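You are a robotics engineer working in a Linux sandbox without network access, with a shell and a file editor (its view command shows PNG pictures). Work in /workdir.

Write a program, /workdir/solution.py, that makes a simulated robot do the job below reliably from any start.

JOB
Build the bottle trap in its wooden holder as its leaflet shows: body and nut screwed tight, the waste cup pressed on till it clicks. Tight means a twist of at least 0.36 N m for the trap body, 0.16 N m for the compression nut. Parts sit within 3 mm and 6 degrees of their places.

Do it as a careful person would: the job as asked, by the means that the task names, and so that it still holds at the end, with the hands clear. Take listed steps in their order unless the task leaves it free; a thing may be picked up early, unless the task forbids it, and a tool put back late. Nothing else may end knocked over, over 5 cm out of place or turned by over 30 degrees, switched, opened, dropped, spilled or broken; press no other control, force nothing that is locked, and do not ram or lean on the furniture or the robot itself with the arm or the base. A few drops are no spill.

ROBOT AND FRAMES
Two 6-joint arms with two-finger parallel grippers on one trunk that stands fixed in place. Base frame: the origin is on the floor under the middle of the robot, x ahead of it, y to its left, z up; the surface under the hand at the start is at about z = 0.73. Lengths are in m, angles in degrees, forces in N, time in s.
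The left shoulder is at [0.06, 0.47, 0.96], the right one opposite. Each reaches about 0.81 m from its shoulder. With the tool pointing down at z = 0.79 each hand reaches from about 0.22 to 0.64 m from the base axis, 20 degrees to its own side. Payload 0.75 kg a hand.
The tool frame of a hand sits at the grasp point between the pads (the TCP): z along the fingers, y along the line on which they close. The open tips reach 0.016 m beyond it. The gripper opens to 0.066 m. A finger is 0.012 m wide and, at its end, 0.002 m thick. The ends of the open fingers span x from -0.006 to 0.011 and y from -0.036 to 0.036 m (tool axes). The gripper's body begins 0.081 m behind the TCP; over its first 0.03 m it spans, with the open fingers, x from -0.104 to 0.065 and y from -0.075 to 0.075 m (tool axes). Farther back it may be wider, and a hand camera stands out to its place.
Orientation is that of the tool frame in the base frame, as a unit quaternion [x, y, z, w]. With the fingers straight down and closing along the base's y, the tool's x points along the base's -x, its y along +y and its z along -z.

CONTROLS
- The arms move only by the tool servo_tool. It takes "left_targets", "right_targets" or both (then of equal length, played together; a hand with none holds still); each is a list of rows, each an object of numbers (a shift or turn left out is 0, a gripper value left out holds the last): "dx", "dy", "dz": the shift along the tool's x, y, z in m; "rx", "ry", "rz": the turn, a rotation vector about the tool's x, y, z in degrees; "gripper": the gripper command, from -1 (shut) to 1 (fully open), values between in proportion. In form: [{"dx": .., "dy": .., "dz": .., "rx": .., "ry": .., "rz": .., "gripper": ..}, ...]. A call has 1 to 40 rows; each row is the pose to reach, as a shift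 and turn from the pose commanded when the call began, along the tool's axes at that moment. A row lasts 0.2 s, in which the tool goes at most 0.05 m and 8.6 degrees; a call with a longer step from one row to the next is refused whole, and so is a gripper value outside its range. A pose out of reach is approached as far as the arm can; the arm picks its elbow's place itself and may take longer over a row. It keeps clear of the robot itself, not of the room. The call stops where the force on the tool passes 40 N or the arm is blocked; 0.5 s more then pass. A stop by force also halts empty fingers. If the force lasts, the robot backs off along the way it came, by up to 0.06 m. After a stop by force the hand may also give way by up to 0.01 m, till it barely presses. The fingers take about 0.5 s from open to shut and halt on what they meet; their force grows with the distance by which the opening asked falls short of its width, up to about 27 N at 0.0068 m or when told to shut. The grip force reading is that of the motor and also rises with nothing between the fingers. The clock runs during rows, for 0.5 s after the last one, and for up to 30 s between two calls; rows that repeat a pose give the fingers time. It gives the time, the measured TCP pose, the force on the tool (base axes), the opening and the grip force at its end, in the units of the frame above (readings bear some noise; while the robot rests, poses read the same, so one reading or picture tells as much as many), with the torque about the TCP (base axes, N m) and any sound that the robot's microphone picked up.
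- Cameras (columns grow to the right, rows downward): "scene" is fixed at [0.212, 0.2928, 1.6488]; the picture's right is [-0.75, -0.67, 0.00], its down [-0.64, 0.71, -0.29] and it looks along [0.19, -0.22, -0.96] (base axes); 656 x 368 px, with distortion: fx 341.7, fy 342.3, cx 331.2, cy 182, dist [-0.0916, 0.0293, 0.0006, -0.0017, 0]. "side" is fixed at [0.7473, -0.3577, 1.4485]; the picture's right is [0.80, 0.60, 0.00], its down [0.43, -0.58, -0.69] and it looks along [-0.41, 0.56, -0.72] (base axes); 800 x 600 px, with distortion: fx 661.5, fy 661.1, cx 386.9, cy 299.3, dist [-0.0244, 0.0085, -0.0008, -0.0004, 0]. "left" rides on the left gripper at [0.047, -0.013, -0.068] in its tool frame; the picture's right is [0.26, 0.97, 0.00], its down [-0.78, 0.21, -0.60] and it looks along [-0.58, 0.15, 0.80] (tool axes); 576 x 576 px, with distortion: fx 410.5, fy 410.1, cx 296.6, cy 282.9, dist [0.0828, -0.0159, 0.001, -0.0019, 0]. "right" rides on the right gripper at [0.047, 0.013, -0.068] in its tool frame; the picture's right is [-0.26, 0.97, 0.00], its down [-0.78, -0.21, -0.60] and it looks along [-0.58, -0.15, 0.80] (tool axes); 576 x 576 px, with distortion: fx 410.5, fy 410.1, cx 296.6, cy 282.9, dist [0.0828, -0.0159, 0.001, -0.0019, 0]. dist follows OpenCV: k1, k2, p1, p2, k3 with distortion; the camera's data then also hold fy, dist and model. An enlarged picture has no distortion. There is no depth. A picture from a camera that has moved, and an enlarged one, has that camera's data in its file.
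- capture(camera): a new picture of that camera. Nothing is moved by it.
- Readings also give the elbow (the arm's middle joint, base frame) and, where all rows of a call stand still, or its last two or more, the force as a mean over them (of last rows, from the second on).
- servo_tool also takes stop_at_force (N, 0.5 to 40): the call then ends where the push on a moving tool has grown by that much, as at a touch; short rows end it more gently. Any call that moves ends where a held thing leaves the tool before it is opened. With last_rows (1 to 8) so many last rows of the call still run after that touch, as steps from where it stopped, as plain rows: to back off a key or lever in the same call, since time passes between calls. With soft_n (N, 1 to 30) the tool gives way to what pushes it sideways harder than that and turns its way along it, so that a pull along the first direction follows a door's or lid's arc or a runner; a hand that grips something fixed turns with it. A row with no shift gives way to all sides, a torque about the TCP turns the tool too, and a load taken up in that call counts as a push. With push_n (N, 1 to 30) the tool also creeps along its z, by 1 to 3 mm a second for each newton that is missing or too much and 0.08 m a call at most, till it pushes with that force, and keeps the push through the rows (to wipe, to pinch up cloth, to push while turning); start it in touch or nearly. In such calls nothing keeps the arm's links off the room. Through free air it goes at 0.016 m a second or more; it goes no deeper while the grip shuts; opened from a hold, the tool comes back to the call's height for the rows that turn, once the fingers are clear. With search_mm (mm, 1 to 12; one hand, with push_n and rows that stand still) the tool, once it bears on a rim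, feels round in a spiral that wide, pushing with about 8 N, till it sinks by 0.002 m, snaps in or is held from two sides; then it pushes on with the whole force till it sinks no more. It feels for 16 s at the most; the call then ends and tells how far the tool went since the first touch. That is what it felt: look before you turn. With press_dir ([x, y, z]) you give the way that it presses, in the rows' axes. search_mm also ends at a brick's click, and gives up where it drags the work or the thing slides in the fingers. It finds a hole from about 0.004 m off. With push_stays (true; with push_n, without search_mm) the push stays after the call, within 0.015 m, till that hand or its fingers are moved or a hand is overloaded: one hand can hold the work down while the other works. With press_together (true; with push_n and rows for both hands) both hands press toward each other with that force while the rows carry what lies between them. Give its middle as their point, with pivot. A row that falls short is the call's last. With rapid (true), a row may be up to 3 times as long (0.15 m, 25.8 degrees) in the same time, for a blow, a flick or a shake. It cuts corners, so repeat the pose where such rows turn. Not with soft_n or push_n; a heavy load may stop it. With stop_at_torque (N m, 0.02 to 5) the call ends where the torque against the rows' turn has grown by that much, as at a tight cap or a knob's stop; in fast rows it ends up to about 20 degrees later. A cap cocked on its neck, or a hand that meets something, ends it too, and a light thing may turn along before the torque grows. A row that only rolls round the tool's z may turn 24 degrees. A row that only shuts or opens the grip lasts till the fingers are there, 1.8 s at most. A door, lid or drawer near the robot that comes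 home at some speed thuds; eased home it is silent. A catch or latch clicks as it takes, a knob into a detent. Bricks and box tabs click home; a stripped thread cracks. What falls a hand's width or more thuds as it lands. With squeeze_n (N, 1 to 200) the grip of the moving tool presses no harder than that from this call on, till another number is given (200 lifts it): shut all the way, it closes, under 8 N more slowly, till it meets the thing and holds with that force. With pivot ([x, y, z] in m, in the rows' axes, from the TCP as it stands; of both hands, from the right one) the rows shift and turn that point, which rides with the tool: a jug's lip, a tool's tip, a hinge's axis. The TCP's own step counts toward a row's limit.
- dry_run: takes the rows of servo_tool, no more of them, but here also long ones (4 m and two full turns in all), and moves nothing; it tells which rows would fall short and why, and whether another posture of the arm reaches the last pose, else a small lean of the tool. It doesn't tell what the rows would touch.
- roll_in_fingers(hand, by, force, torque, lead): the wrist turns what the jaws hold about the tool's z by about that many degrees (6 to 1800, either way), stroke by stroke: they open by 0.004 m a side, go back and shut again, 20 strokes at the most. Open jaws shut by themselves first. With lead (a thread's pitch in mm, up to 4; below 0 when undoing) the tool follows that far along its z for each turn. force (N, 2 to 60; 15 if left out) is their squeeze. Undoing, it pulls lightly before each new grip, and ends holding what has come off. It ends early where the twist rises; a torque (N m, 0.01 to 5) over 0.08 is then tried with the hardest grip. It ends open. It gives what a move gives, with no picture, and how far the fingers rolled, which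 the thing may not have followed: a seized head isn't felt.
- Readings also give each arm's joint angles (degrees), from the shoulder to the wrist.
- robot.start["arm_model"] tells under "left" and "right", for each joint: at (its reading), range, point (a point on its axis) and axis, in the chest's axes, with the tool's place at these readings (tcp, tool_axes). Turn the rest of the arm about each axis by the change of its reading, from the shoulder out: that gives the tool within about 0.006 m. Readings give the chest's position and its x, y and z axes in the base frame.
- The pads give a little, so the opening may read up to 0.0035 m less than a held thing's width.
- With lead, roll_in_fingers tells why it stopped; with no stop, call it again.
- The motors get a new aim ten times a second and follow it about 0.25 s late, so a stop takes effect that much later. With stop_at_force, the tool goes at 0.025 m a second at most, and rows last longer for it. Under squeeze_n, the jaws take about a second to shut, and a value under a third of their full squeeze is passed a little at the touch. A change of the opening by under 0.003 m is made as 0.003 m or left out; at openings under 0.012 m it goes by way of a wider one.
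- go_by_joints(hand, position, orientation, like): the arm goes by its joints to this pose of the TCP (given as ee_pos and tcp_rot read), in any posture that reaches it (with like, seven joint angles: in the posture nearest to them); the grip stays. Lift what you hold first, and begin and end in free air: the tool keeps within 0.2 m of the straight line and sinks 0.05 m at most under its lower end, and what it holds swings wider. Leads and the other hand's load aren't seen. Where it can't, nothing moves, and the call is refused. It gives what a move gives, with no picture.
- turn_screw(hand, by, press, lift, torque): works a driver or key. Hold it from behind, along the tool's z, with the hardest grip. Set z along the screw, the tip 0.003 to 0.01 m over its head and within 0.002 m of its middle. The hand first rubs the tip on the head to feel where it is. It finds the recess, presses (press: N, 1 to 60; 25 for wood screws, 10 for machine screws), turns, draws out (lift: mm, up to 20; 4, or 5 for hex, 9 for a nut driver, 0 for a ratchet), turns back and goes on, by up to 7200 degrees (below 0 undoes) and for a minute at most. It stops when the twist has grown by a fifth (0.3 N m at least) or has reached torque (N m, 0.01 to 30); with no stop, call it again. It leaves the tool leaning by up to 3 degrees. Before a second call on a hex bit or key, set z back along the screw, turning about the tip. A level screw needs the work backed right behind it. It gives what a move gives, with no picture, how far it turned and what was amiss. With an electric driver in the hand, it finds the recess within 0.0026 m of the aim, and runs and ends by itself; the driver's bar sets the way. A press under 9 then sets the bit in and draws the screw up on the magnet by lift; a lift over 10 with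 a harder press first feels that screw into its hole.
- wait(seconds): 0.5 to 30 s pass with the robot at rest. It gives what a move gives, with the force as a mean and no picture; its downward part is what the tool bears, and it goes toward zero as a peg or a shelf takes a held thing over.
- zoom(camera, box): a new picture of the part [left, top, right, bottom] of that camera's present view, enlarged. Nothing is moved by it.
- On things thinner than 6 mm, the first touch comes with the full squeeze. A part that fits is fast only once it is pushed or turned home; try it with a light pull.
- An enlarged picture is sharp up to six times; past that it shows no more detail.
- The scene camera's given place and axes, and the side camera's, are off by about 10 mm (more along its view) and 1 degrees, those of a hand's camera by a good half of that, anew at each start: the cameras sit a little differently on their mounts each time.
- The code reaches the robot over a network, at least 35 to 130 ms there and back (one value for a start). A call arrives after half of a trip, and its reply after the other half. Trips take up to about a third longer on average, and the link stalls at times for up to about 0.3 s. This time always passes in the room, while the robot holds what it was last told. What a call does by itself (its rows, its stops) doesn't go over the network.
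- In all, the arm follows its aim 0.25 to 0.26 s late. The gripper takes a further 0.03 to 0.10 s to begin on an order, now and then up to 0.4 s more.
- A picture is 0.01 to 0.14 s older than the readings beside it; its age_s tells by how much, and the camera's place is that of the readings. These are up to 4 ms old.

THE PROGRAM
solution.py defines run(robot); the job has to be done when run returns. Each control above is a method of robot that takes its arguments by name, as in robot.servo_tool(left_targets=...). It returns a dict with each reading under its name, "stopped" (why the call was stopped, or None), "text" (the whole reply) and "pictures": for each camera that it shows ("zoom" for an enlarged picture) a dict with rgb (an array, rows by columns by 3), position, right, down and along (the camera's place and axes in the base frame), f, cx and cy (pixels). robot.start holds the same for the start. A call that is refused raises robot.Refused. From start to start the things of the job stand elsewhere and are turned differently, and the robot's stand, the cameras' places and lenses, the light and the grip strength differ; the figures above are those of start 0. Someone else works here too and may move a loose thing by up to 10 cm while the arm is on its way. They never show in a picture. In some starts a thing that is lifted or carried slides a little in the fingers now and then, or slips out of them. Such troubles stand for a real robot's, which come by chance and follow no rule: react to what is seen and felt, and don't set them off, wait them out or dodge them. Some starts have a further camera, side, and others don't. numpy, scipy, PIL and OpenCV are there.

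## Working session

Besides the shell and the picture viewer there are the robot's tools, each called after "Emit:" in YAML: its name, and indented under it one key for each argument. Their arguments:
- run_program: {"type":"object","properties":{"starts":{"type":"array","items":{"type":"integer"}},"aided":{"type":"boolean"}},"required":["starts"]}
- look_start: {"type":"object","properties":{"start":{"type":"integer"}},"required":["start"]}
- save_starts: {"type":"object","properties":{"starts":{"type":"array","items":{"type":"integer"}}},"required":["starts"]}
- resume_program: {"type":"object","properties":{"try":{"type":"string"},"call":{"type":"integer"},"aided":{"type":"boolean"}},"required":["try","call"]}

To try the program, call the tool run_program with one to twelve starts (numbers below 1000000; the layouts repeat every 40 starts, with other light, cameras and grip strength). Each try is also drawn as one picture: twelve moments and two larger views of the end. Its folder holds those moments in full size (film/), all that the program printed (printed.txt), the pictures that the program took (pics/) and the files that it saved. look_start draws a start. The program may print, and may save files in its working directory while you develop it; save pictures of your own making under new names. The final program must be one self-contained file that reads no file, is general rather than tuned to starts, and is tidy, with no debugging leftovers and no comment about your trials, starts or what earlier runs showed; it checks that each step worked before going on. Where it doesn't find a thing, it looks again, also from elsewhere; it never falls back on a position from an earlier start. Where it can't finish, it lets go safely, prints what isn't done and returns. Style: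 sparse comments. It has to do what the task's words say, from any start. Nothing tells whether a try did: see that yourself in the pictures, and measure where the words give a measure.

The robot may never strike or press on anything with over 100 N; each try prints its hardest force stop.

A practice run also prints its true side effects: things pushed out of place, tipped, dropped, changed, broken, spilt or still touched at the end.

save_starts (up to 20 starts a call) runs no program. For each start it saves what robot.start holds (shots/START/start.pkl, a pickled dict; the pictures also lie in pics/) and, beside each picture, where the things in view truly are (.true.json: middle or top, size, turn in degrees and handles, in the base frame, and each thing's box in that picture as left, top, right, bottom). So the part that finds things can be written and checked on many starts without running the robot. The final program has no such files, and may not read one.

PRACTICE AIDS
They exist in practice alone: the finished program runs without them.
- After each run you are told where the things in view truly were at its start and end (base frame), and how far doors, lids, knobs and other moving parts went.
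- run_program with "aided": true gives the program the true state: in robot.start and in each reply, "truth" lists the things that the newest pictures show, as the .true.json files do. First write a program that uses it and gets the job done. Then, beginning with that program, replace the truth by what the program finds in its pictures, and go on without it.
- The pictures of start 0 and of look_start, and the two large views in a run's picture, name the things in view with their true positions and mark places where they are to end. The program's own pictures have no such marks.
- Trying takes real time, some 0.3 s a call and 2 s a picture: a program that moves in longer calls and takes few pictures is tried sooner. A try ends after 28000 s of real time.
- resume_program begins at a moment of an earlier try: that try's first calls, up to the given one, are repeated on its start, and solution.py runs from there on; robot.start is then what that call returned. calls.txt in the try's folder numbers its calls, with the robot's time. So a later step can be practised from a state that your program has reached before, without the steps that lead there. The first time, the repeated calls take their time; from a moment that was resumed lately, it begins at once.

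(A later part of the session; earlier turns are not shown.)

```bash
cd /workdir && cat src/p6_job.py
```

```text
from p5_plan import *


# ---------------------------------------------------------------- handling

def spread_of(name, place, lean, turn=0.1):
    return [place * MM] * 3 + [lean * DEG] * 2 + [turn if name == 'body' else 1e-4]


def levelled(name, T):
    """Sets a part upright about its top if it leans too little for that to be measured well."""
    top = CORNERS[name][:, 2].max() * UP
    return T if lean_of(T) > 4 * DEG else shift(*apply(T, top)) @ spin(2, heading(T[:3, 0])) @ shift(*-top)


def yawed(name, T):
    """Guesses of a part's pose, for the body may have turned about its axis."""
    return [T @ spin(2, angle * DEG) for angle in ((0, 15, -15, 30, -30) if name == 'body' else (0,))]


def cocked(name, T):
    """Guesses for a part that hangs aslant on a rim, given its level pose there."""
    rim = 0.8 * CORNERS[name][:, 1].max()
    return [T @ turn @ shift(rim) @ spin(1, -angle * DEG) @ shift(-rim - 1.5 * MM) @ inv(turn)
            for angle in (12, 27) for turn in TURNS[::4]]


class Handler(Planner):
    """Looks at parts, picks them up and puts them down."""

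    def __init__(self, robot):
        super().__init__(robot)
        self.cleared = []
        self.hands = [Hand(robot, side) for side in ('left', 'right')]
        self.berths = {hand: hand.joints_for(shift(0.2, 0.66 * hand.sign, 1.05) @ pointing(55 * DEG * hand.sign, 0, 0))
                       for hand in self.hands}

    def go(self, hand, goal, grip=None):
        if goal is not self.berths[hand]:
            self.park(but=hand)
        hand.trim = np.zeros(6)
        hand.follow(self.route(hand, goal, max(hand.width, grip or 0)), grip)

    def parked(self, hand):
        return np.abs(hand.q - self.berths[hand]).max() < 5 * DEG

    def park(self, but=None):
        for hand, berth in self.berths.items():
            if hand is not but and not self.parked(hand):
                self.go(hand, berth)
                hand.sync()

    def calibrate(self, hand):
        """Learns an arm's errors from views of the holder in many postures."""
        holder, shape, spread = self.things['holder'], SHAPES['holder'], [0.01] * 3 + [0.04] * 3
        middle, shots = apply(holder, 16 * MM * UP), []
        choice = self.vantages(hand, middle, (0.24, 0.3), (0, 53), 25, 80 * MM)
        q = choice[np.abs(choice - hand.q).sum(1).argmin()]
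        tried = []
        while len(shots) < 9:
            if len(tried) > 15:
                raise Trouble('the %s camera does not find the holder' % hand.side)
            with suppress(Trouble):
                self.go(hand, q)
                hand.relax()
                view = hand.look(screens=self.around('holder', holder))
                found = fit([view], shape, search(view, shape, holder, spread, 0.02 if shots else 0.06).pose, spread)
                if found.score > 0.6:
                    shots.append((hand.q, view))
                    hand.sight(hand.q, view, found, holder)
                    hand.calibrate(loose=True)
            tried.append(q)
            if len(shots) > 2:
                choice = self.vantages(hand, middle, (0.16, 0.26), (0, 53), 65, 45 * MM)
            q = choice[np.min([norm((choice - old) * [2, 2, 1.5, 1, 1.5, 0.6], axis=1) for old in tried], 0).argmax()]
        hand.sightings = []
        for q, view in shots:
            expected = view.camera @ inv(hand.tool_at(q) @ hand.camera) @ holder
            hand.sight(q, view, fit([view], shape, expected, spread, (5, 3)), holder)
        hand.find_mount([view for _, view in shots])
        hand.calibrate()

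    def around(self, name, T):
        return [(SHAPES[other], place) for other, place in self.things.items()
                if other not in (name, 'leaflet') and norm(place[:3, 3] - T[:3, 3]) < 0.16]

    def see(self, hand, name, starts, spread, span, screens=None):
        """Fits a part in a new picture of a hand's camera, from the first of some guesses that matches well."""
        middles = np.array([apply(T, MIDDLE[name]) for T in starts])
        view = hand.look(middles.mean(0), RADIUS[name] + span + norm(np.ptp(middles, axis=0)) / 2,
                         self.around(name, starts[0]) if screens is None else screens)
        T, worth = identify(view, name, starts, spread, span)
        if worth < 0.46:
            raise Trouble('the %s is not where it was' % name)
        return T, view

    def check_load(self, hand):
        """Measures how a part sits in the fingers."""
        name, place = hand.load
        hand.relax()
        pivots = [PADS @ spin(1, angle * DEG) @ inv(PADS) for angle in (0, 8, -8, 18, -18, 30, -30)]
        T, view = self.see(hand, name, [hand.tool @ pivot @ place for pivot in pivots], spread_of(name, 2, 3), 5 * MM, [])
        if name == 'bowl':
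            view.screens.append((SHAPES[name][:1], T))
            turned = max((fit([view], SHAPES[name][1:], T @ spin(2, angle * DEG), [0.2 * MM] * 3 + [1e-3, 1e-3, 0.1],
                              (4, 3)) for angle in range(-30, 30, 6)), key=lambda found: found.score)
            T = T @ spin(2, heading((inv(T) @ turned.pose)[:3, 0]))
        hand.load = name, inv(hand.tool) @ T
        return view

    def spot(self, hand, name, span):
        """Finds a resting part from close by; a loose one that is gone is forgotten."""
        T, stacked = self.things[name], self.stacked(name)
        spread = loose_spread(T, 2 * MM)
        spread[3:5] = np.maximum(spread[3:5], 0.02)
        spread[5] = spread[5] if name == 'body' else 1e-4
        starts = yawed(name, T) if stacked else [shift(z=z * span) @ T for z in (0, 0.6, -0.6)]
        if not stacked:
            del self.things[name]
        self.things[name] = levelled(name, self.see(hand, name, starts, spread, span)[0])
        return self.things[name]

    def watch(self, point, distances, slants, clear):
        """Brings a hand's camera to one place after another from which it sees a point, and yields that hand."""
        used = []
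        for hand in 2 * sorted(self.hands, key=lambda hand: norm(hand.tool[:3, 3] - point)):
            choice = self.vantages(hand, point, distances, slants, 45, clear)
            eyes = (hand.tool_at(choice) @ hand.camera)[:, :3, 3]
            fresh = np.all([norm(eyes - eye, axis=1) > 0.07 for eye in used + [point]], 0)
            if fresh.any():
                k = np.where(fresh, norm((choice - hand.q) * [2, 2, 2, 1, 1, 0.5], axis=1), np.inf).argmin()
                used.append(eyes[k])
                self.go(hand, choice[k], OPEN)
                hand.relax()
                yield hand

    def inspect(self, name):
        """Measures where a part is on the stack, from another side if need be; one that isn't there is forgotten."""
        seat, T = SEATS[name], self.things[name]
        level = [shift(*self.seat(name, z)[:3, 3]) @ spin(2, heading(T[:3, 0]))
                 for z in np.linspace(seat.home, seat.mouth, int(seat.mouth - seat.home) // 4 + 2)]
        starts = yawed(name, T) + level + cocked(name, level[-1])
        for hand in islice(self.watch(apply(T, MIDDLE[name]), (0.13, 0.17), (28, 53), 20 * MM), 3):
            with suppress(Trouble):
                self.things[name] = levelled(name, self.see(hand, name, starts, spread_of(name, 2, 4, 0.3), 3 * MM)[0])
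                return
        del self.things[name]
        raise Trouble('the %s is not on the stack' % name)

    def locate(self, name):
        """Brings the places of the loose things up to date; the hands' cameras look for a part that is missing."""
        self.park()
        self.survey()
        if name not in self.things and SEATS[name].on in self.fixed:
            self.things[name] = self.seat(name, SEATS[name].rest)
            with suppress(Trouble):
                self.inspect(name)
        for aside, x in product((0, 0.17, -0.17, 0.34, -0.34), (0.36, 0.58)):
            if name not in self.things:
                with suppress(Trouble):
                    point = np.array([x, self.things['holder'][1, 3] + aside, TABLE])
                    for hand in islice(self.watch(point, (0.3, 0.36), (0, 35), 70 * MM), 1):
                        self.take_in([hand.look(screens=self.screens())], [name])
        if name not in self.things:
            raise Trouble('the %s is nowhere to be seen' % name)

    def take(self, name, hand, hold, grasp):
        """Closes the fingers on a part where it rests."""
        self.go(hand, hand.joints_for(backed(self.things[name] @ grasp)), OPEN)
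        for distance, span in ((15 * MM, 12 * MM), (10 * MM, 3 * MM)):
            hand.relax()
            T = self.spot(hand, name, span) @ grasp
            hand.line(backed(T, distance), grip=hold.opening)
        hand.settle(backed(T, 10 * MM), within=1.2 * MM)
        hand.line(backed(T, 3 * MM), 4 * MM)
        T = shift(z=-MM * (name in SEALS)) @ T
        hand.lower(shift(z=0.8 * MM) @ T)
        hand.settle(T, within=1.3 * MM, slack=2 * MM, tries=3)
        hand.lower(shift(z=MM) @ T, patience=1)
        hand.grip(0)
        if abs(hand.width - hold.width + 1.2 * MM) > min(4 * MM, hold.width / 2):
            raise Trouble('the fingers missed the %s' % name)

    def pick(self, name, hand, hold, grasp):
        self.take(name, hand, hold, grasp)
        way = self.things[name][:3, 2] if self.stacked(name) else UP
        hand.load = name, inv(hand.tool) @ self.things.pop(name)
        hand.line(shift(*BACK * way) @ hand.tool, 8 * MM)
        self.check_load(hand)

    def release(self, hand):
        if hand.load:
            self.things[hand.load[0]], hand.load = hand.tool @ hand.load[1], None
        hand.grip(min(hand.width + 14 * MM, OPEN))
        hand.line(backed(hand.tool), 8 * MM)

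    def set_down(self, hand):
        name, place = hand.load
        if name != 'body':
            place = place @ spin(2, heading(inv(place)[:3, 1]) - np.pi / 2)
        T = self.station(hand, name, inv(place), min(hand.width + 14 * MM, OPEN)) @ inv(place)
        self.go(hand, hand.joints_for(shift(z=25 * MM) @ T))
        hand.line(shift(z=6 * MM) @ T, 6 * MM)
        hand.lower(T)
        self.release(hand)

    def move_aside(self, name):
        """Sets a part down in a better place, or else the nearest one that can be taken."""
        loose = [part for part in PARTS if part in self.things and part not in self.fixed]
        for part in sorted(loose, key=lambda part: norm(self.things[part][:3, 3] - self.things[name][:3, 3]))[:3]:
            cost, hand, hold, grasp = self.any_grasp(part)
            if cost < np.inf:
                self.pick(part, hand, hold, grasp)
                return self.set_down(hand)
        raise Trouble('no hand can take the %s' % name)

    def let_go(self):
        """Frees the hands after a step that failed."""
        for hand in self.hands:
            if hand.load:
                hand.grip(0)
                if hand.width < 1.2 * MM:
                    hand.load = None
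                else:
                    with suppress(Trouble):
                        hand.line(shift(z=20 * MM) @ hand.tool, 8 * MM)
                        self.check_load(hand)
                    self.set_down(hand)
            elif not self.parked(hand):
                with suppress(Trouble):
                    self.release(hand)


# --------------------------------------------------------------------- job

class Builder(Handler):
    """Builds the trap part by part."""

    def prepare(self):
        for hand, berth in self.berths.items():
            hand.follow(hand.paced(np.linspace(hand.q, berth)))
        self.survey()
        for hand in self.hands:
            self.calibrate(hand)

    def carry(self, name):
        """Takes a part from where it rests and sets it on the stack."""
        for relay in range(5):
            crowding = [part for part in PARTS[PARTS.index(name) + 1:]
                        if part in self.things and part not in self.cleared and self.in_the_way(part)]
            cost, hand, hold, grasp = self.direct_grasp(name)
            if cost < 14 + 10 * relay and not crowding:
                self.pick(name, hand, hold, grasp)
                self.insert(hand)
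                self.release(hand)
                return self.inspect(name)
            self.move_aside((crowding or [name])[0])
            self.cleared += crowding[:1]
            self.locate(name)
        raise Trouble('no hand can bring the %s to its seat' % name)

    def insert(self, hand):
        name, place = hand.load
        seat = SEATS[name]
        turns = TURNS[::6] if name == 'bowl' else TURNS
        cost = self.seat_costs(hand, name, turns @ inv(place))
        cost[1:] += OUTLET_AMISS * (name == 'body')
        if cost.min() == np.inf:
            raise Trouble('the %s sits badly in the fingers' % name)

        def tool(height):
            T = self.seat(name, height) @ turns[cost.argmin()] @ inv(hand.load[1])
            return T, apply(hand.load[1], 21 * MM * UP * (name == 'nut'))

        self.go(hand, hand.joints_for(tool(seat.mouth + 25)[0]))
        for _ in range(4):
            self.check_load(hand)
            hand.line(tool(seat.mouth + 7)[0], 6 * MM)
            hand.settle(*tool(seat.mouth + 6))
            if self.hover(hand, tool, seat) if name in SEALS else self.feel_in(hand, tool, seat):
                return
            hand.line(tool(seat.mouth + 15)[0], 6 * MM)
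        raise Trouble('the %s does not go in' % name)

    def feel_in(self, hand, tool, seat):
        if hand.lower(*tool(seat.mouth - 4), patience=9, feel=0.6 * MM) > 1.5 * MM:
            return False
        hand.lower(*tool(min(seat.rest + 5, seat.mouth - 4)), step=5 * MM, patience=6, feel=0.6 * MM)
        return hand.lower(*tool(seat.rest + 0.5)) < 2.5 * MM

    def hover(self, hand, tool, seat):
        """Centres a seal just over its neck, by pictures that show both, so that it can drop on."""
        for attempt in range(6):
            view = self.check_load(hand)
            neck = self.things[seat.on]
            view.screens += [(SHAPES[hand.load[0]], hand.tool @ hand.load[1])] + self.around(seat.on, neck)
            found = fit([view], SHAPES[seat.on], neck, spread_of(seat.on, 0.8, 0.3))
            if found.score > 0.5:
                self.things[seat.on] = levelled(seat.on, found.pose)
            miss = hand.miss(*tool(seat.mouth))
            if miss[2] < 3 * MM and norm(miss[:2]) < (0.55 + 0.07 * attempt) * MM:
                return True
            hand.settle(*tool(seat.mouth + 1.8), within=0.45 * MM, slack=1.5 * MM, tries=4)
        return False

    def seating(self, name):
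        """A part's height on the thing that it goes onto and how far it is off the axis (mm), and its tilt (degrees)."""
        T = inv(self.things[SEATS[name].on]) @ self.things[name]
        return T[2, 3] / MM, norm(apply(T, MIDDLE[name] * UP)[:2]) / MM, lean_of(T) / DEG

    def started(self, name):
        """Whether a part has entered its seat."""
        seat, (height, aside, tilt) = SEATS[name], self.seating(name)
        if name in SEALS:
            highest = height + SHAPES[name][0].outline[0, 0] / MM * np.sin(tilt * DEG)
            return aside < 4 if highest < seat.mouth - 1.5 else aside < 2 and tilt < 11
        return height < seat.rest + 3.5 and aside < 5 and tilt < 8

    def home(self, name):
        height, aside, tilt = self.seating(name)
        return abs(height - SEATS[name].home) < 2.3 and aside < 4 and tilt < (13 if name in SEALS else 5)

    def screw(self, name, hold, travel, free, step, torque, allowed=True):
        """Turns a part clockwise, stroke by stroke, till it resists with a torque. Returns the torque reached."""
        hand, grasp, angle = self.stroke(name, hold, min(27, round(travel / (10 * DEG))), allowed)
        self.take(name, hand, hold, grasp)
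        T, centre = self.things[name] @ grasp, self.things[name][:3, 3]
        while True:
            gone, reached = hand.wind(shift(z=-0.5 * MM) @ T, centre, angle, free, step, torque)
            self.things[name], travel, free = screwed(self.things[name], centre, gone), travel - gone, free - gone
            if reached > torque or travel < 25 * DEG:
                self.release(hand)
                return reached
            hand.grip(hold.opening)
            T = shift(z=-LEAD * gone / (2 * np.pi)) @ T
            hand.follow(hand.joints_for(screwed(T, centre, np.r_[np.arange(gone, 0, -7 * DEG), 0])))
            hand.settle(T, within=MM, tries=4)
            hand.grip(0)

    def tighten(self, name):
        """Runs a part down its thread, then draws it up in small steps, the body by its wide barrel."""
        first, last, aim, enough = (NECK, BARREL, 0.58, 0.48) if name == 'body' else (KNURL, KNURL, 0.38, 0.3)
        free = min((self.seating(name)[0] - SEATS[name].home - 0.8) * MM / LEAD * 360, 820) * DEG
        reached = self.screw(name, first, 1100 * DEG, free, 4 * DEG, 0.25)
        self.inspect(name)
        if reached < 0.25 or not self.home(name):
            raise Trouble('the %s does not run down its thread' % name)
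        beside_outlet = np.abs(last.poses[..., 0, 1]) < 0.4
        if self.screw(name, last, 30 * DEG, 0, 2.5 * DEG, aim, beside_outlet | (name == 'nut')) < enough:
            raise Trouble('the %s is not tight' % name)

    def reach_onto(self, name, hold, askew=0, but=()):
        """Sets the fingertips just over a part of the stack. askew: a cost for each way to turn them."""
        T = shift(*apply(self.things[name], hold.height * UP) - hold.height * UP)
        cost, hand, _, grasp = self.best_grasp(name, T, hold, [askew + (hold.pitches[:, None] / (20 * DEG)) ** 2] * 2, but)
        if cost == np.inf:
            raise Trouble('no hand reaches the %s' % name)
        T = T @ grasp
        self.go(hand, hand.joints_for(shift(z=25 * MM) @ T), hold.width)
        hand.line(shift(z=5 * MM) @ T, 6 * MM)
        hand.settle(shift(z=4 * MM) @ T)
        return hand, T

    def slide_down(self, name):
        """Pushes a seal down its neck with a fingertip on either side, one of them where it is highest."""
        seat, hold = SEATS[name], STRADDLES[name]
        askew = 40 * np.abs(hold.poses[..., :2, 0] @ self.things[name][:2, 2])
        hand, T = self.reach_onto(seat.on, hold, askew, [name])
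        depth = hold.height - (seat.home + 2) * MM - CORNERS[name][:, 2].max()
        if hand.lower(shift(z=-6 * MM) @ T, patience=6, feel=0.8 * MM) < 2 * MM:
            hand.lower(shift(z=-depth) @ T, step=4 * MM)
        hand.grip(hand.width + 6 * MM)
        hand.line(shift(z=25 * MM) @ T, 8 * MM)

    def clicked(self):
        return any(word in hand.sounds for hand in self.hands for word in ('snap', 'click'))

    def press_home(self, name):
        """Presses on the hub of the cup, harder and harder, till it clicks."""
        if self.clicked():
            return
        hand, T = self.reach_onto(name, POKE)
        hand.lower(shift(z=-12 * MM) @ T, step=5 * MM)
        hand.lower(shift(z=-20 * MM) @ T, patience=2)
        for force in range(3, 30, 2):
            if hand.bear_down(T, force) > 33 or self.clicked():
                break
        hand.relax()
        hand.line(shift(z=25 * MM) @ T, 8 * MM)
        if not self.clicked():
            raise Trouble('the %s has not clicked' % name)

    def fit_part(self, name):
        if self.stacked(name):
            self.inspect(name)
        else:
            self.locate(name)
        if not self.started(name):
            self.carry(name)
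            if not self.started(name):
                raise Trouble('the %s has missed its seat' % name)
        finish = {'body': self.tighten, 'nut': self.tighten, 'cup': self.press_home}.get(name)
        if finish or (name in SEALS and not self.home(name)):
            (finish or self.slide_down)(name)
            self.inspect(name)
        if not self.home(name):
            raise Trouble('the %s is not home' % name)
        self.fixed.append(name)
        for hand in self.hands:
            hand.sounds = ''

    def persist(self, tries, step, *args):
        """Tries a step till it works, freeing the hands after each failure."""
        for attempt in range(tries):
            try:
                if attempt:
                    self.let_go()
                step(*args)
                return True
            except (Trouble, self.robot.Refused) as trouble:
                print('Trouble:', trouble)
        return False


def run(robot):
    job = Builder(robot)
    if job.persist(3, job.prepare) and all(job.persist(8, job.fit_part, name) for name in PARTS):
        print('The trap is built.')
    else:
        print('Not fitted:', ', '.join(name for name in PARTS if name not in job.fixed))
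    job.persist(2, job.let_go)
    job.persist(2, job.park)
```

```bash
cd /workdir && cat build.py dev/full.py dev/tr.py dev/ed.py R.sh L.sh m.py dev/sees.py; ls dev runs | head -120
```

```text
import re,glob,sys
out=[]
for f in sorted(glob.glob('/workdir/src/p[0-9]_*.py')):
    s=re.sub(r'^from p\d_\w+ import \*\n','',open(f).read(),flags=re.M).strip('\n')
    out.append(s)
open(sys.argv[1] if len(sys.argv)>1 else '/workdir/solution.py','w').write('\n\n\n'.join(out)+'\n')
import sys; sys.path[:0]=['/workdir/dev','/workdir/src']
import tr, p6_job as M
def run(robot):
    tr.install(M); M.run(tr.Counted(robot))
"""Development tracing: logs and annotated pictures."""
import sys,time,pickle,inspect as _i; sys.path[:0]=['/workdir/dev','/workdir/src','/workdir']
import numpy as np, cv2
np.set_printoptions(precision=1,suppress=True,linewidth=170)
LOG=[None]; CNT=[0]; T0=time.process_time()
def log(*a):
    if LOG[0] is None: LOG[0]=open('log.txt','w')
    print(*a,file=LOG[0],flush=True)
def install(M):
    MM,DEG,inv=M.MM,M.DEG,M.inv
    def f6(T): d=M.untwist(T); return np.r_[d[:3]*1e3,d[3:]/DEG]
    def draw(v,shape,T,tag):
        k=1.25; im=cv2.resize(v.rgb[...,::-1],None,fx=k,fy=k,interpolation=cv2.INTER_CUBIC)
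        for x,y in (v.pixels(v.outline(shape,T)[0])+0.5)*k-0.5: cv2.circle(im,(int(x*16),int(y*16)),14,(0,255,0),-1,cv2.LINE_AA,4)
        CNT[0]+=1; cv2.imwrite('d%03d_%s.jpg'%(CNT[0],tag.replace(' ','_')),im); return CNT[0]
    depth=[0]
    def wrap(cls,name,after=None,before=None):
        if not hasattr(cls,name): return
        f=getattr(cls,name)
        def g(s,*a,**k):
            if before: before(s,*a,**k)
            try: r=f(s,*a,**k)
            except M.Trouble as e:
                if not getattr(e,'told',0): log('   !! %s: %s'%(name,e)); e.told=1
                raise
            if after: after(r,s,*a,**k)
            return r
        setattr(cls,name,g)
    fits=[]; fit0=M.fit
    def fit(views,shape,T,spread,reaches=(12,5,3),prior=None):
        r=fit0(views,shape,T,spread,reaches,prior); fits.append((views[0],shape,r)); del fits[:-900]; return r
    for m in list(sys.modules.values()):
        if getattr(m,'fit',None) is fit0: m.fit=fit
    B=M.Builder; see0=B.see
    def keep(v,name,caller,starts,a,T):
        names={id(sh):n for n,sh in M.SHAPES.items()}
        pickle.dump(dict(jpg=cv2.imencode('.jpg',v.rgb,[cv2.IMWRITE_JPEG_QUALITY,97])[1],camera=v.camera,f=v.f,centre=v.centre,backdrop=v.backdrop,screens=[(names.get(id(sh),sh),P) for sh,P in v.screens],name=name,caller=caller,starts=starts,args=a[:2],T=T,n=CNT[0]+1),open('sees.pkl','ab'))
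    fit1=fit
    def hover_fit(views,shape,T,*a,**k):
        r=fit1(views,shape,T,*a,**k)
        if sys._getframe(1).f_code.co_name=='hover': log('   neck d',f6(inv(T)@r.pose),'top',M.apply(r.pose,[0,0,shape[0].top])*1e3,'%.2f %d'%(r.score,r.count),'#%d'%draw(views[0],shape,r.pose,'neck'))
        return r
    M.fit=hover_fit
    def see(s,hand,name,starts,*a,**k):
        fits.clear(); caller=sys._getframe(1).f_code.co_name
        try: r=see0(s,hand,name,starts,*a,**k)
        except M.Trouble as e:
            v,sh,f=max(fits,key=lambda x:x[2].score); keep(v,name,caller,starts,a,None); log('  see FAIL',caller,name,'%.2f %d'%(f.score,f.count),'#%d'%draw(v,sh,f.pose,'fail_'+name)); raise
        f=[x[2] for x in fits if x[2].pose is r[0]]; f=f[0] if f else fits[-1][2]
        keep(r[1],name,caller,starts,a,r[0])
        log('  see',caller,name,'d',f6(inv(starts[0])@r[0]),'at',r[0][:3,3]*1e3,'lean %.1f'%(M.lean_of(r[0])/DEG),'%.2f %d sh %.2f'%(f.score,f.count,f.share),'#%d'%draw(r[1],M.SHAPES[name],r[0],caller+'_'+name),'tone %.2f %.2f'%tuple(M.tone_of(r[1],name,r[0]))); return r
    B.see=see
    now=lambda s:'t=%.0f c=%d'%(max(h.reply['time_s'] for h in s.hands),getattr(s.robot,'calls',0))
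    def desc(T): return 'lean %.0f'%(180-M.lean_of(T)/DEG)
    wrap(B,'check_load',after=lambda r,s,h,*a,**k:log('   load w %.1f'%(h.width*1e3),h.load[1][:3,3]*1e3,'yaw %.1f'%(M.heading((h.tool@h.load[1])[:3,0])/DEG)))
    wrap(B,'insert',before=lambda s,h:log('insert',h.load[0],now(s)))
    wrap(B,'set_down',before=lambda s,h:log('set down',h.load[0],now(s)))
    wrap(B,'inspect',after=lambda r,s,n,*a,**k:log('  inspect',n,np.array(s.seating(n)),now(s)))
    wrap(B,'fit_part',after=lambda r,s,n:ck(n,s))
    wrap(B,'prepare',after=lambda r,s:ck('cal',s))
    wrap(B,'let_go',before=lambda s:(ck('trouble%d'%s.robot.calls,s),log('let go',[h.load and h.load[0] for h in s.hands])))
    wrap(B,'take_in',after=lambda r,s,v,names:len(names)==1 and log('  scout',r,now(s)))
    wrap(M.Hand,'bear_down',after=lambda r,h,T,f:log('    bear',f,'%.1f'%r,h.miss(T,M.TIPS)*1e3))
    wrap(B,'stroke',after=lambda r,s,n,*a,**k:log('  stroke',n,r[0].side,'%.0f'%(r[2]/DEG)))
    wrap(B,'survey',after=lambda r,s:log('survey missing',set(M.PARTS)-set(r)-set(s.fixed),now(s)))
    def cal(r,s,h):
        res=np.array([f6(inv(p)@h.tool_at(q)@h.camera@inv(sn)@p) for q,sn,p,w in h.sightings])
        log('calibrated',h.side,'rms',np.round(np.sqrt((res**2).mean(0))*10),'/10 off',h.error[:6]/DEG,'stand',h.error[9:12]*1e3,'%.1f'%(h.error[14]/DEG),'cam',h.error[15:18]*1e3,now(s))
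    wrap(B,'calibrate',after=cal)
    wrap(B,'take',before=lambda s,n,h,hold,g:log('take',n,h.side,'w %.0f'%(hold.width*1e3),desc(s.things[n]@g),h.joints_for(s.things[n]@g)/DEG,now(s)))
    H=M.Hand; steps=[]
    def steer(r,h,T,p,*a,**k): steps.append(apply_(h,p))
    apply_=lambda h,p:M.apply(h.tool,p)
    wrap(H,'steer',after=steer)
    def path(kind):
        def f(r,h,T,point=M.PADS[:3,3],*a,**k):
            log('   ',kind,' '.join('(%.1f %.1f %.1f)'%tuple((x-M.apply(T,point))*1e3) for x in (steps or [apply_(h,point)]))); steps.clear()
        return f
    wrap(H,'settle',after=path('settle')); wrap(H,'lower',after=path('lower'))
    tw=[]
    def twist(r,h): tw.append('%.2f'%r)
    wrap(H,'twist',after=twist)
    def wind(r,h,*a,**k): log('    wind',np.array(r[0]/DEG),'torques',' '.join(tw),'w %.1f'%(h.width*1e3),'F',np.array(h.reply[h.side+'_wrist_force'])); tw.clear()
    wrap(H,'wind',after=wind)
    wrap(H,'grip',after=lambda r,h,w,*a,**k:log('    grip %.1f -> %.1f %.0fN'%(w*1e3,h.width*1e3,h.reply[h.side+'_gripper_force'])))
    known=('arm_model','stopped','text','time_s','pictures','truth','chest position','chest axes')
    def read(r,h,reply):
        extra={k:v for k,v in reply.items() if k not in known and not k.startswith(('stops so','stopped in')) and not k.startswith(('left_','right_')) and 'joints allow' not in k}
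        if extra or reply['stopped']: log('    reply',reply['stopped'],extra)
    wrap(M.Arm,'read',after=read)
    send0=M.Arm.send
    def send(h,aims,grip=None):
        q0,a0=h.q.copy(),h.aim.copy(); f=sys._getframe(1); names=[]
        while f and len(names)<4:
            if f.f_code.co_name!='g': names.append(f.f_code.co_name)
            f=f.f_back
        send0(h,aims,grip)
        pickle.dump(dict(side=h.side,q0=q0,a0=a0,aims=np.array(aims),q=h.q.copy(),trim=np.array(h.trim),load=h.load and h.load[0],w=h.width,by=names,F=h.reply[h.side+'_wrist_force'],Tq=h.reply[h.side+'_torque']),open('moves.pkl','ab'))
    M.Arm.send=send
class Counted:
    def __init__(s,r): s.r=r; s.calls=0
    def __getattr__(s,k):
        f=getattr(s.r,k)
        if k in('start','Refused'): return f
        def g(**a): s.calls+=1; return f(**a)
        return g
def ck(name,b):
    r=b.robot; b.robot=None
    for h in b.hands: h.robot=None
    pickle.dump(b,open(name+'.pkl','wb')); b.robot=r
    for h in b.hands: h.robot=r
    log('checkpoint',name,'call',r.calls)
def load(path,robot):
    b=pickle.load(open(path,'rb')); b.robot=robot
    for h in b.hands: h.robot=robot
    return b

NAMES={'trap bowl':'bowl','trap body':'body','inlet tube':'tube','compression nut':'nut','waste cup':'cup','basket strainer':'strainer'}
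def truth(b,*names):
    r=b.robot.capture(camera='scene')
    for t in r.get('truth',[]):
        if NAMES.get(t['name'],t['name']) in names: log('   TRUE',t['name'],t['centre'],'yaw',t['yaw'],'tilt',t['tilt'],t['foot_top_z'])
def sub(f,a,b,n=1):
    s=open(f).read(); assert s.count(a)>=1,(f,a); assert n!=1 or s.count(a)==1,(f,a,s.count(a)); open(f,'w').write(s.replace(a,b))
def cut(f,a,b,new):
    s=open(f).read(); i=s.index(a); j=s.index(b,i) if b else len(s); open(f,'w').write(s[:i]+new+s[j:])
P0,P1,P2,P3,P4,P5,P6=['/workdir/src/p%d_%s.py'%x for x in enumerate('geo vision arm hand survey plan job'.split())]
#!/bin/bash
# R.sh RUN CKPT COUNT TRIES : writes a resuming solution.py and tells the call
c=$(grep "^checkpoint $2 call" runs/$1/log.txt | tail -1 | awk '{print $NF}')
t=0; [[ "$2" == trouble* ]] && t=1
sed "s#CKPT#$1/$2#; s/CALL/$c/; s/TROUBLE/$t/; s/COUNT/${3:-8}/; s/TRIES/${4:-4}/" dev/res.py > solution.py; echo call $c
#!/bin/bash
# short view of a run's log
for d in runs/$1*; do echo "== $d"; grep -v "^    \|^  see [sci]\|^   load\|^checkpoint\|^survey missing set()\|^  stroke\|^insert\|^calibrated" $d/log.txt | cut -c1-${2:-150}; done
import sys,glob,cv2
from util import mont
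S=int(sys.argv[1]); ims=[];lab=[]
for a in sys.argv[2:]:
    run,ns=a.split(':')
    for n in eval('[%s]'%ns):
        f=glob.glob('runs/%s/d%03d_*.jpg'%(run.replace('_','_start'),n))[0]
        im=cv2.imread(f); k=S/max(im.shape[:2]); ims.append(cv2.resize(im,None,fx=k,fy=k,interpolation=cv2.INTER_AREA)); lab.append(f.split('/')[-1][:-4])
mont(ims,min(len(ims),1400//S),'v/a.png',labels=lab)
import sys,pickle,time; sys.path[:0]=['/workdir/dev','/workdir/src']
from p6_job import *
from dbg import *
def records(run,file='sees.pkl'):
    with open(f'/workdir/runs/{run}/{file}','rb') as f:
        while True:
            try: yield pickle.load(f)
            except EOFError: return
def view_of(r):
    C=r['camera']; v=View(dict(rgb=cv2.imdecode(r['jpg'],1),position=C[:3,3],right=C[:3,0],down=C[:3,1],along=C[:3,2],f=r['f'],cx=r['centre'][0],cy=r['centre'][1]),screens=[(SHAPES[s] if isinstance(s,str) else s,P) for s,P in r['screens']])
    v.backdrop=r['backdrop']; return v
dev:
__pycache__
base.py
bundle.py
dbg.py
dims.py
ed.py
ex.py
full.py
mos.py
plot.py
res.py
sees.py
tr.py
vis0.py

runs:
001_start0
003_start0
004_start0
005_start0
007_start0
007_start1
007_start2
008_start0
009_start0
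010_start0
011_start0
012_start0
013_start0
014_start0
015_start0
016_start0
017_start0
018_start0
019_start0
019_start1
019_start2
020_start0
021_start0
022_start0
023_start0
024_start0
025_start0
026_start0
027_start0
028_start0
029_start0
030_start0
031_start0
032_start0
033_start0
033_start1
033_start2
033_start3
033_start4
033_start5
033_start6
033_start7
033_start8
033_start9
034_start0
034_start11
034_start4
035_start0
036_start0
036_start1
036_start2
036_start3
037_start1
038_start1
039_start1
040_start1
041_start1
042_start1
043_start1
044_start1
045_start1
046_start1
047_start1
048_start1
049_start0
049_start2
049_start3
049_start4
050_start0
051_start0
051_start12
051_start3
051_start6
051_start7
051_start8
052_start12
053_start12
054_start12
055_start12
056_start3
056_start6
056_start7
056_start8
057_start1
058_start1
059_start10
059_start11
059_start13
059_start14
059_start5
059_start9
060_start10
061_start10
062_start10
063_start10
064_start10
065_start14
065_start15
065_start16
065_start17
```

```bash
cd /workdir && python build.py && wc solution.py && cat dev/res.py dev/dbg.py && ./L.sh 065_start14 | head -40; ./L.sh 065_start15 | head -40; ls runs/065_start14 | grep -v jpg
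```

```text
 1708 11143 86027 solution.py
import sys; sys.path[:0]=['/workdir/dev','/workdir/src']
import tr, p6_job as M
def run(robot):
    tr.install(M); robot=tr.Counted(robot); robot.calls=CALL
    job=tr.load('/workdir/runs/CKPT.pkl',robot)
    if TROUBLE: job.persist(2,job.let_go)
    for name in [n for n in M.PARTS if n not in job.fixed][:COUNT]:
        if not job.persist(TRIES,job.fit_part,name): print('failed',name); break
import sys; sys.path[:0]=['/workdir','/workdir/src']
from p1_vision import *
from util import mont
np.set_printoptions(precision=2,suppress=True,linewidth=170)
def draw(v,items,k=2,gamma=1):
    im=cv2.resize((255*(v.rgb[...,::-1]/255.)**gamma).astype('u1'),None,fx=k,fy=k,interpolation=cv2.INTER_CUBIC)
    for (shape,T),col in zip(items,[(0,255,0),(0,0,255),(255,0,255),(0,255,255),(255,128,0)]*9):
        for x,y in (v.pixels(v.outline(shape,T)[0])+0.5)*k-0.5: cv2.circle(im,(int(x*16),int(y*16)),14,col,-1,cv2.LINE_AA,4)
    return im
def crop(v,im,X,rad,out=470):
    k=im.shape[1]/v.size[0]; c=(v.pixels(np.array(X,float))+.5)*k; r=rad*v.f/norm(X-v.eye)*k
    M=np.array([[1,0,r-c[0]],[0,1,r-c[1]]])*out/(2*r)
    return cv2.warpAffine(im,M,(out,out),flags=cv2.INTER_AREA)
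def f6(T): 
    d=untwist(T); return np.r_[d[:3]*1e3,d[3:]/DEG]
== runs/065_start14
take bowl left w 49 lean 50 [ 24.6  58.7  60.4  56.2  51.5 -98.3] t=224 c=89
   !! insert: the left arm was stopped: stopped in row 13 (left hand): the held thing left the tool; the commanded pose is now the measured one
let go ['bowl', None]
survey missing {'bowl'} t=267 c=121
  see FAIL inspect bowl 0.27 374 #4
  see FAIL inspect bowl 0.25 301 #5
  see FAIL inspect bowl 0.19 433 #6
   !! inspect: the bowl is not on the stack
  scout set() t=312 c=137
  scout set() t=316 c=140
  scout set() t=319 c=143
  scout set() t=324 c=146
  scout set() t=328 c=149
  scout set() t=332 c=152
  scout set() t=337 c=155
  scout set() t=350 c=160
  scout set() t=359 c=165
  scout set() t=363 c=168
   !! fit_part: the bowl is nowhere to be seen
let go [None, None]
survey missing {'bowl'} t=371 c=179
  see FAIL inspect bowl 0.26 372 #7
  see FAIL inspect bowl 0.25 304 #8
  see FAIL inspect bowl 0.18 378 #9
   !! inspect: the bowl is not on the stack
  scout set() t=418 c=195
  scout set() t=422 c=198
  scout set() t=426 c=201
  scout set() t=430 c=204
  scout set() t=434 c=207
  scout set() t=438 c=210
  scout set() t=451 c=215
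  scout set() t=455 c=218
  scout set() t=464 c=223
  scout set() t=468 c=226
   !! fit_part: the bowl is nowhere to be seen
let go [None, None]
survey missing {'bowl'} t=477 c=237
  see FAIL inspect bowl 0.25 388 #10
== runs/065_start15
take tube left w 32 lean 0 [ 49.4  49.1  53.4  -1.3  75.9 -87.5] t=217 c=85
set down tube t=243 c=103
take cup left w 60 lean 30 [ 36.4  66.5  38.1   8.4  44.8 -15.3] t=267 c=121
set down cup t=293 c=138
   !! set_down: the left arm was stopped: stopped in row 15 (left hand): the held thing left the tool; the commanded pose is now the measured one
let go ['cup', None]
survey missing {'cup'} t=308 c=150
take bowl left w 49 lean 20 [  20.3   18.2  125.3   27.6   42.  -118.9] t=308 c=150
   !! insert: the bowl does not go in
let go ['bowl', None]
set down bowl t=458 c=263
survey missing {'cup'} t=490 c=284
take bowl left w 49 lean 20 [ 66.1  49.1  66.    6.7  44.3 -17.3] t=490 c=284
   !! insert: the bowl does not go in
let go ['bowl', None]
set down bowl t=640 c=396
survey missing {'cup'} t=672 c=416
take bowl left w 49 lean 20 [ 66.2  49.3  65.7   6.5  44.2 -17.8] t=672 c=416
  inspect bowl [8.6 1.  0. ] t=754 c=475
survey missing {'cup'} t=763 c=483
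take bowl seal left w 4 lean 0 [ 43.   32.3 105.   -1.1  41.2 -54. ] t=763 c=483
   neck d [ 0.3  0.3 -0.2  0.1 -0.1 -0. ] top [491.4  68.7 798.4] 0.80 367 #34
   neck d [-0.2  0.3  0.2 -0.   0.   0. ] top [491.2  68.4 798.6] 0.85 284 #36
   neck d [ 0.1  0.1 -0.2 -0.   0.  -0. ] top [491.1  68.5 798.3] 0.83 353 #38
  inspect bowl seal [44.2  0.1  4.4] t=821 c=526
survey missing {'cup'} t=828 c=534
take body left w 42 lean 42 [ 17.7  62.9  51.3  44.7  67.7 -75.7] t=828 c=534
  inspect body [53.2  0.6  0. ] t=886 c=570
take body left w 42 lean 10 [ 45.8  52.2  41.6 -11.   86.3 103. ] t=886 c=570
  inspect body [47.6  0.3  0. ] t=1084 c=693
take body left w 58 lean 10 [ 41.2  43.7  63.8   3.   61.8 -19.7] t=1084 c=693
  inspect body [47.4  0.4  0. ] t=1118 c=719
survey missing {'cup'} t=1127 c=727
take tube left w 32 lean 20 [ 19.   25.3 101.3  22.   41.1 -63.3] t=1127 c=727
  inspect tube [16.   0.4  0. ] t=1186 c=775
survey missing {'cup'} t=1195 c=783
take tube seal left w 4 lean 10 [ 48.2  36.8  96.1  12.   43.  -77.9] t=1195 c=783
   neck d [-0.4 -0.1 -0.  -0.1  0.2 -0. ] top [491.   69.2 906.7] 0.80 150 #61
   neck d [-0.3  0.  -0.  -0.   0.1 -0. ] top [490.9  69.  906.6] 0.81 154 #63
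cal.pkl
calls.txt
film
film.png
log.txt
moves.pkl
pics
printed.txt
sees.pkl
solution.py
trouble111.pkl
trouble168.pkl
trouble226.pkl
trouble284.pkl
trouble342.pkl
trouble401.pkl
trouble459.pkl
trouble517.pkl
```

Emit:
run_program:
  starts: [18,19]

```text
start 18: the program ran to its end; ended at 1469 s after 922 calls; force stops 0; side effects: none; picture: runs/066_start18/film.png
truly, at the start (base frame, m): trap bowl middle [0.362, 0.153, 0.76], turned -20.0 degrees; bowl seal middle [0.271, 0.113, 0.746], turned -93.0 degrees; inlet tube middle [0.449, -0.11, 0.782], turned 81.0 degrees; tube seal middle [0.266, 0.033, 0.747], turned -93.0 degrees; basket strainer middle [0.277, -0.069, 0.744], turned -39.0 degrees; trap body middle [0.551, 0.257, 0.756], turned -77.0 degrees; compression nut middle [0.607, 0.056, 0.742], turned 163.0 degrees; waste cup middle [0.369, -0.067, 0.749], turned -111.0 degrees; seal rest middle [0.269, 0.078, 0.737], turned -3.0 degrees; tube stand middle [0.525, -0.035, 0.747], turned -90.0 degrees; soap tank middle [0.31, 0.41, 0.753], turned -90.0 degrees; plate divider middle [0.375, -0.48, 0.778], turned -90.0 degrees; plate divider middle [0.415, -0.48, 0.778], turned -90.0 degrees; drip dish middle [0.395, 0.41, 0.738], turned -90.0 degrees; plate divider middle [0.455, -0.48, 0.778], turned -90.0 degrees; bristle head middle [0.49, 0.41, 0.749], turned -90.0 degrees
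truly, at the end (base frame, m): trap bowl middle [0.435, 0.09, 0.768], turned 87.0 degrees; bowl seal middle [0.435, 0.09, 0.784], turned -15.0 degrees; inlet tube middle [0.436, 0.09, 0.853], turned 11.0 degrees; tube seal middle [0.436, 0.09, 0.872], turned 40.0 degrees; basket strainer middle [0.436, 0.091, 0.929], turned 42.0 degrees; trap body middle [0.435, 0.079, 0.826], turned -89.0 degrees; compression nut middle [0.435, 0.09, 0.867], turned -53.0 degrees; waste cup middle [0.436, 0.09, 0.911], turned -104.0 degrees; plate divider middle [0.375, -0.48, 0.778], turned -90.0 degrees; green tea towel middle [0.401, 0.759, 0.754], its own corners [[0.395, 0.777, 0.733], [0.489, 0.649, 0.745], [0.32, 0.684, 0.733], [0.361, 0.892, 0.733]], 23% lying open; plate divider middle [0.415, -0.48, 0.778], turned -90.0 degrees; soap tank middle [0.31, 0.41, 0.753], turned -90.0 degrees; plate divider middle [0.455, -0.48, 0.778], turned -90.0 degrees; plate divider middle [0.495, -0.48, 0.778], turned -90.0 degrees; divider block middle [0.455, -0.48, 0.741], turned -90.0 degrees; drip dish middle [0.395, 0.41, 0.738], turned -90.0 degrees
Trouble: the left arm was stopped: stopped in row 8 (left hand): the held thing left the tool; the commanded pose is now the measured one
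The trap is built.

start 19: the program ran to its end; ended at 1397 s after 901 calls; force stops 0; side effects: none; picture: runs/066_start19/film.png
truly, at the start (base frame, m): trap bowl middle [0.549, 0.053, 0.76], turned 40.0 degrees; bowl seal middle [0.319, 0.158, 0.746], turned -93.0 degrees; inlet tube middle [0.403, 0.015, 0.782], turned 66.0 degrees; tube seal middle [0.315, 0.078, 0.747], turned -93.0 degrees; basket strainer middle [0.367, 0.303, 0.744], turned 76.0 degrees; trap body middle [0.541, 0.238, 0.756], turned -127.0 degrees; compression nut middle [0.432, -0.079, 0.742], turned -119.0 degrees; waste cup middle [0.306, -0.041, 0.749], turned 124.0 degrees; tube stand middle [0.525, -0.035, 0.747], turned -90.0 degrees; seal rest middle [0.317, 0.123, 0.737], turned -3.0 degrees; soap tank middle [0.31, 0.41, 0.753], turned -90.0 degrees; drip dish middle [0.395, 0.41, 0.738], turned -90.0 degrees; bristle head middle [0.49, 0.41, 0.749], turned -90.0 degrees; tank cap middle [0.565, 0.41, 0.739], turned -90.0 degrees
truly, at the end (base frame, m): trap bowl middle [0.435, 0.09, 0.768], turned -32.0 degrees; bowl seal middle [0.434, 0.09, 0.784], turned -1.0 degrees; inlet tube middle [0.435, 0.091, 0.853], turned 114.0 degrees; tube seal middle [0.435, 0.091, 0.872], turned 24.0 degrees; basket strainer middle [0.434, 0.091, 0.929], turned 138.0 degrees; trap body middle [0.435, 0.078, 0.826], turned -89.0 degrees; compression nut middle [0.435, 0.09, 0.867], turned 52.0 degrees; waste cup middle [0.435, 0.091, 0.911], turned 136.0 degrees; green tea towel middle [0.401, 0.759, 0.754], its own corners [[0.395, 0.777, 0.733], [0.489, 0.649, 0.745], [0.32, 0.684, 0.733], [0.361, 0.892, 0.733]], 23% lying open; plate divider middle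 [0.375, -0.48, 0.778], turned -90.0 degrees; plate divider middle [0.415, -0.48, 0.778], turned -90.0 degrees; soap tank middle [0.31, 0.41, 0.753], turned -90.0 degrees; plate divider middle [0.455, -0.48, 0.778], turned -90.0 degrees; plate divider middle [0.495, -0.48, 0.778], turned -90.0 degrees; drip dish middle [0.395, 0.41, 0.738], turned -90.0 degrees; divider block middle [0.455, -0.48, 0.741], turned -90.0 degrees
Trouble: the tube seal is not home
Trouble: the tube seal is not home
The trap is built.
```

View /workdir/runs/065_start14/film.png

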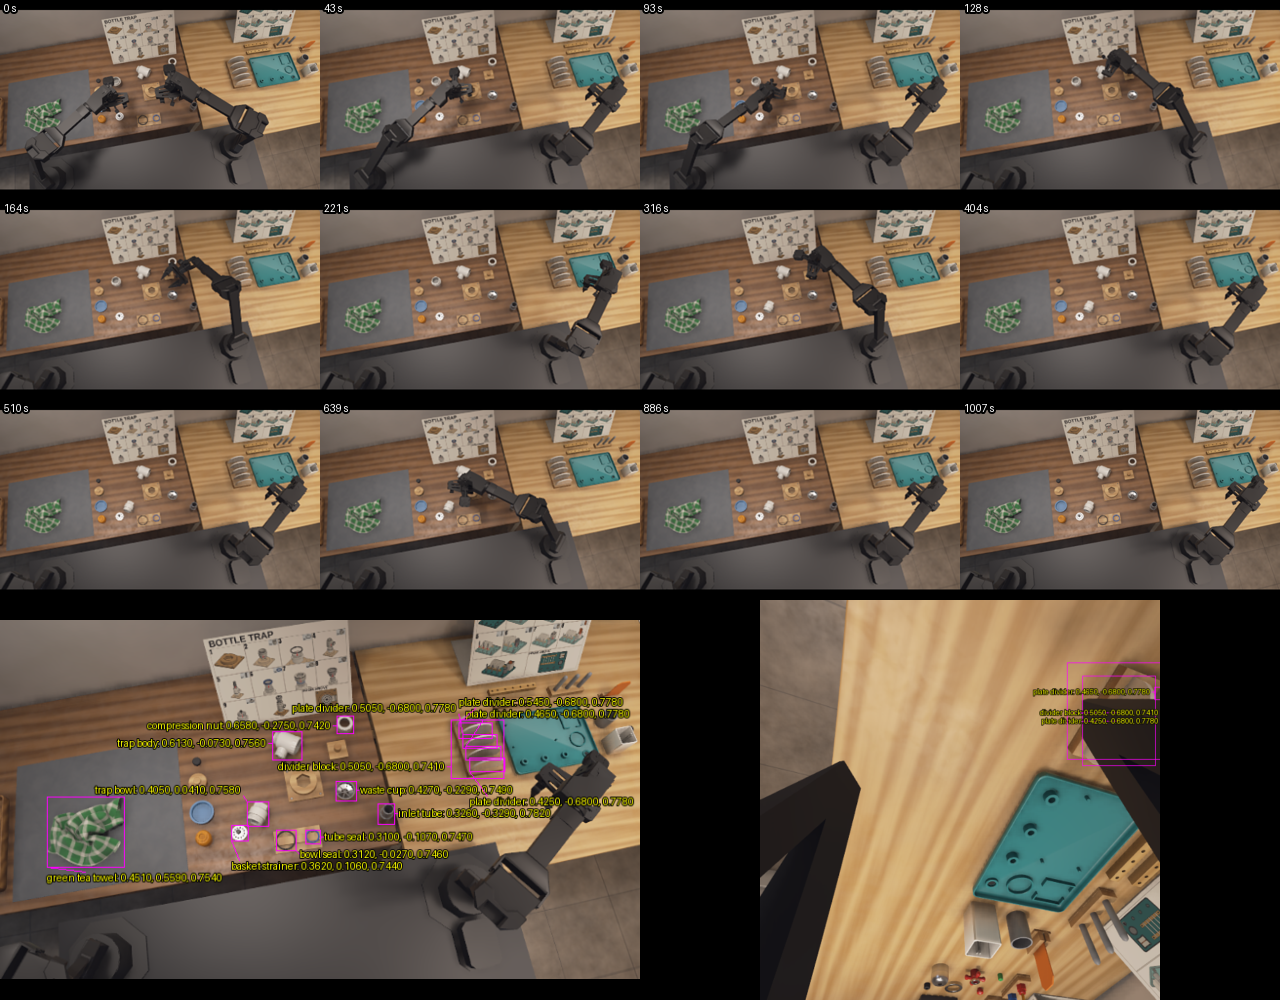

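```bash
cd /workdir && grep -n "left the tool" -B3 -A3 runs/066_start18/calls.txt | cut -c1-260; grep -n "left the tool" -B2 -A2 runs/065_start1[45]/calls.txt | cut -c1-260; cat t40.py; cat t27.py; cat t13.py
```

```text
import sys,pickle,glob,time; sys.path[:0]=['dev','src']
from p6_job import *
rng=np.random.default_rng(0); name=sys.argv[1]; rows=[]
runs=['049_start0','049_start2','049_start4','051_start12','056_start3','056_start6','056_start7','056_start8','058_start1','059_start10','059_start11','059_start13','059_start14','059_start5','059_start9']
for d in runs:
    j=pickle.load(open(f'runs/{d}/cal.pkl','rb')); base=dict(j.things); H=base['holder'][:3,3]
    for p in PARTS[:PARTS.index(name)]: j.things[p]=j.seat(p,SEATS[p].home); j.fixed.append(p)
    base=dict(j.things); onward=j.fitting_costs(name); k=0
    while k<int(sys.argv[2]):
        rest=RESTS[name][rng.integers(1,len(RESTS[name])) if len(RESTS[name])>1 else 0][0]
        p=H+[rng.uniform(-0.18,0.19),rng.uniform(-0.25,0.25),0]
        T=shift(*p)@spin(2,rng.uniform(-np.pi,np.pi))@shift(*-apply(rest,MIDDLE[name])[:2])@rest
        P=apply(T,CORNERS[name]); j.things=dict(base)
        if min(j.gap(P,o).min() for o in j.things if o!=name)<8*MM: continue
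        j.things[name]=T
        r=min(norm((p-h.shoulder-h.error[9:12])[:2]) for h in j.hands)
        k+=1 if r>float(sys.argv[3]) else 0.002
        if r<=float(sys.argv[3]): continue
        c=j.grasp_on(name,HOLDS[name][0],onward)[0]; a=j.any_grasp(name)[0]
        a0=a
        if a==np.inf:
            for o in PARTS[PARTS.index(name)+1:]: j.things.pop(o,None)
            a0=j.any_grasp(name)[0]
        rows.append((r,c,a,a0))
        if a0==np.inf: print(d,'rel',(p-H)[:2].round(2),'r %.2f'%r,'axis %.0f'%(heading(T[:3,2])/DEG),'leaf %.0f'%(j.gap(P,'leaflet').min()/MM))
R=np.array(rows)
for lo,hi in ((0,.55),(.55,.62),(.62,.68),(.68,.72),(.72,.8)):
    x=R[(R[:,0]>lo)&(R[:,0]<=hi)]
    if len(x): print(lo,hi,len(x),'direct %.2f any %.3f after clearing %.3f'%((x[:,1]<14).mean(),(x[:,2]<np.inf).mean(),(x[:,3]<np.inf).mean()))
import sys,pickle,time; sys.path[:0]=['/workdir/dev',sys.argv[2] if len(sys.argv)>2 else '/workdir/src']
from p4_survey import *
np.set_printoptions(precision=1,suppress=True,linewidth=170)
from util import truth
N={'bowl':'trap bowl','body':'trap body','tube':'inlet tube','nut':'compression nut','cup':'waste cup','strainer':'basket strainer','leaflet':'trap leaflet'}
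class R: pass
for s in eval(sys.argv[1]):
    out,r,st=pickle.load(open(f'runs/033_start{s}/tiles.pkl','rb')); pics=[z for b,z in out]
    R.start=st; w=World(R); w.overview=lambda:pics
    t=time.time(); seen=w.survey(); t1=time.time()-t
    th=truth(s); th.update({t['name']:t for t in r['truth']})
    d={n:apply(T,MIDDLE[n])-th[N.get(n,n)]['centre'] for n,T in w.things.items() if N.get(n,n) in th}
    m=np.median(list(d.values()),0)
    views=[View(p,w.camera) for p in pics]; fine=from_above(views,.6*MM); coarse=from_above(views,1.3*MM); o=[]
    for n in PARTS:
        c=[(merit(fine,n,f),norm((apply(f.pose,MIDDLE[n])-apply(w.things[n],MIDDLE[n]))[:2])<0.012) for f in candidates(coarse,fine,n)]
        o.append('%s %.2f/%.2f'%(n,max([a for a,b in c if b]+[0]),max([a for a,b in c if not b]+[0])))
    print(s,'%.1f'%t1,'miss',set(SHAPES)-set(w.things),{n:np.round((x-m)*1e3).tolist() for n,x in d.items() if norm(x-m)>.005},' '.join(o))
import sys,pickle,time; sys.path[:0]=['/workdir/dev','/workdir/src']
from p5_plan import *
from dbg import *
from util import start
class R:
    Refused=KeyError
    def go_by_joints(s,**k): raise KeyError
def desc(g): 
    return 'p%d'%round(np.arctan2(-(inv(spin(2,heading(g[:3,1])-np.pi/2))@g)[0,2]*-1,-g[2,2])/DEG)
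for s in eval(sys.argv[1]):
    r=R(); r.start=start(s); w=Planner(r); w.hands=[Hand(r,sd) for sd in('left','right')]; w.things=pickle.load(open(f'v/things{s}.pkl','rb'))
    H=w.things['holder']; t=time.time(); out=[]
    def relay(name):
        c,hand,hold,g=w.any_grasp(name)
        if c==np.inf: out.append(name+' NOGRASP'); return
        if name!='body': g=spin(2,np.pi/2-heading(g[:3,1]))@g
        S=w.station(hand,name,g,hold.opening); w.things[name]=S
        out.append('[%s moved %s %.1f %s to %.2f %.2f lean %d]'%(name,hand.side[0],c,desc(g),*S[:2,3],lean_of(S)/DEG))
    for name in PARTS:
        for other in PARTS[PARTS.index(name)+1:]:
            if w.in_the_way(other): relay(other)
        c,hand,hold,g=w.direct_grasp(name)
        if c>14: out.append('(%.0f)'%c); relay(name); c,hand,hold,g=w.direct_grasp(name)
        out.append('%s %s %.1f %s;'%(name,hand.side[0],c,desc(g)))
        w.things[name]=w.seat(name,SEATS[name].home); w.fixed.append(name)
        if name in('body','nut'):
            hand,g,a=w.stroke(name,NECK if name=='body' else KNURL,27); out.append('<%s %d %s>'%(hand.side[0],a/DEG,desc(g)))
    print(s,H[:2,3],'%.1fs'%(time.time()-t),' '.join(out))
```

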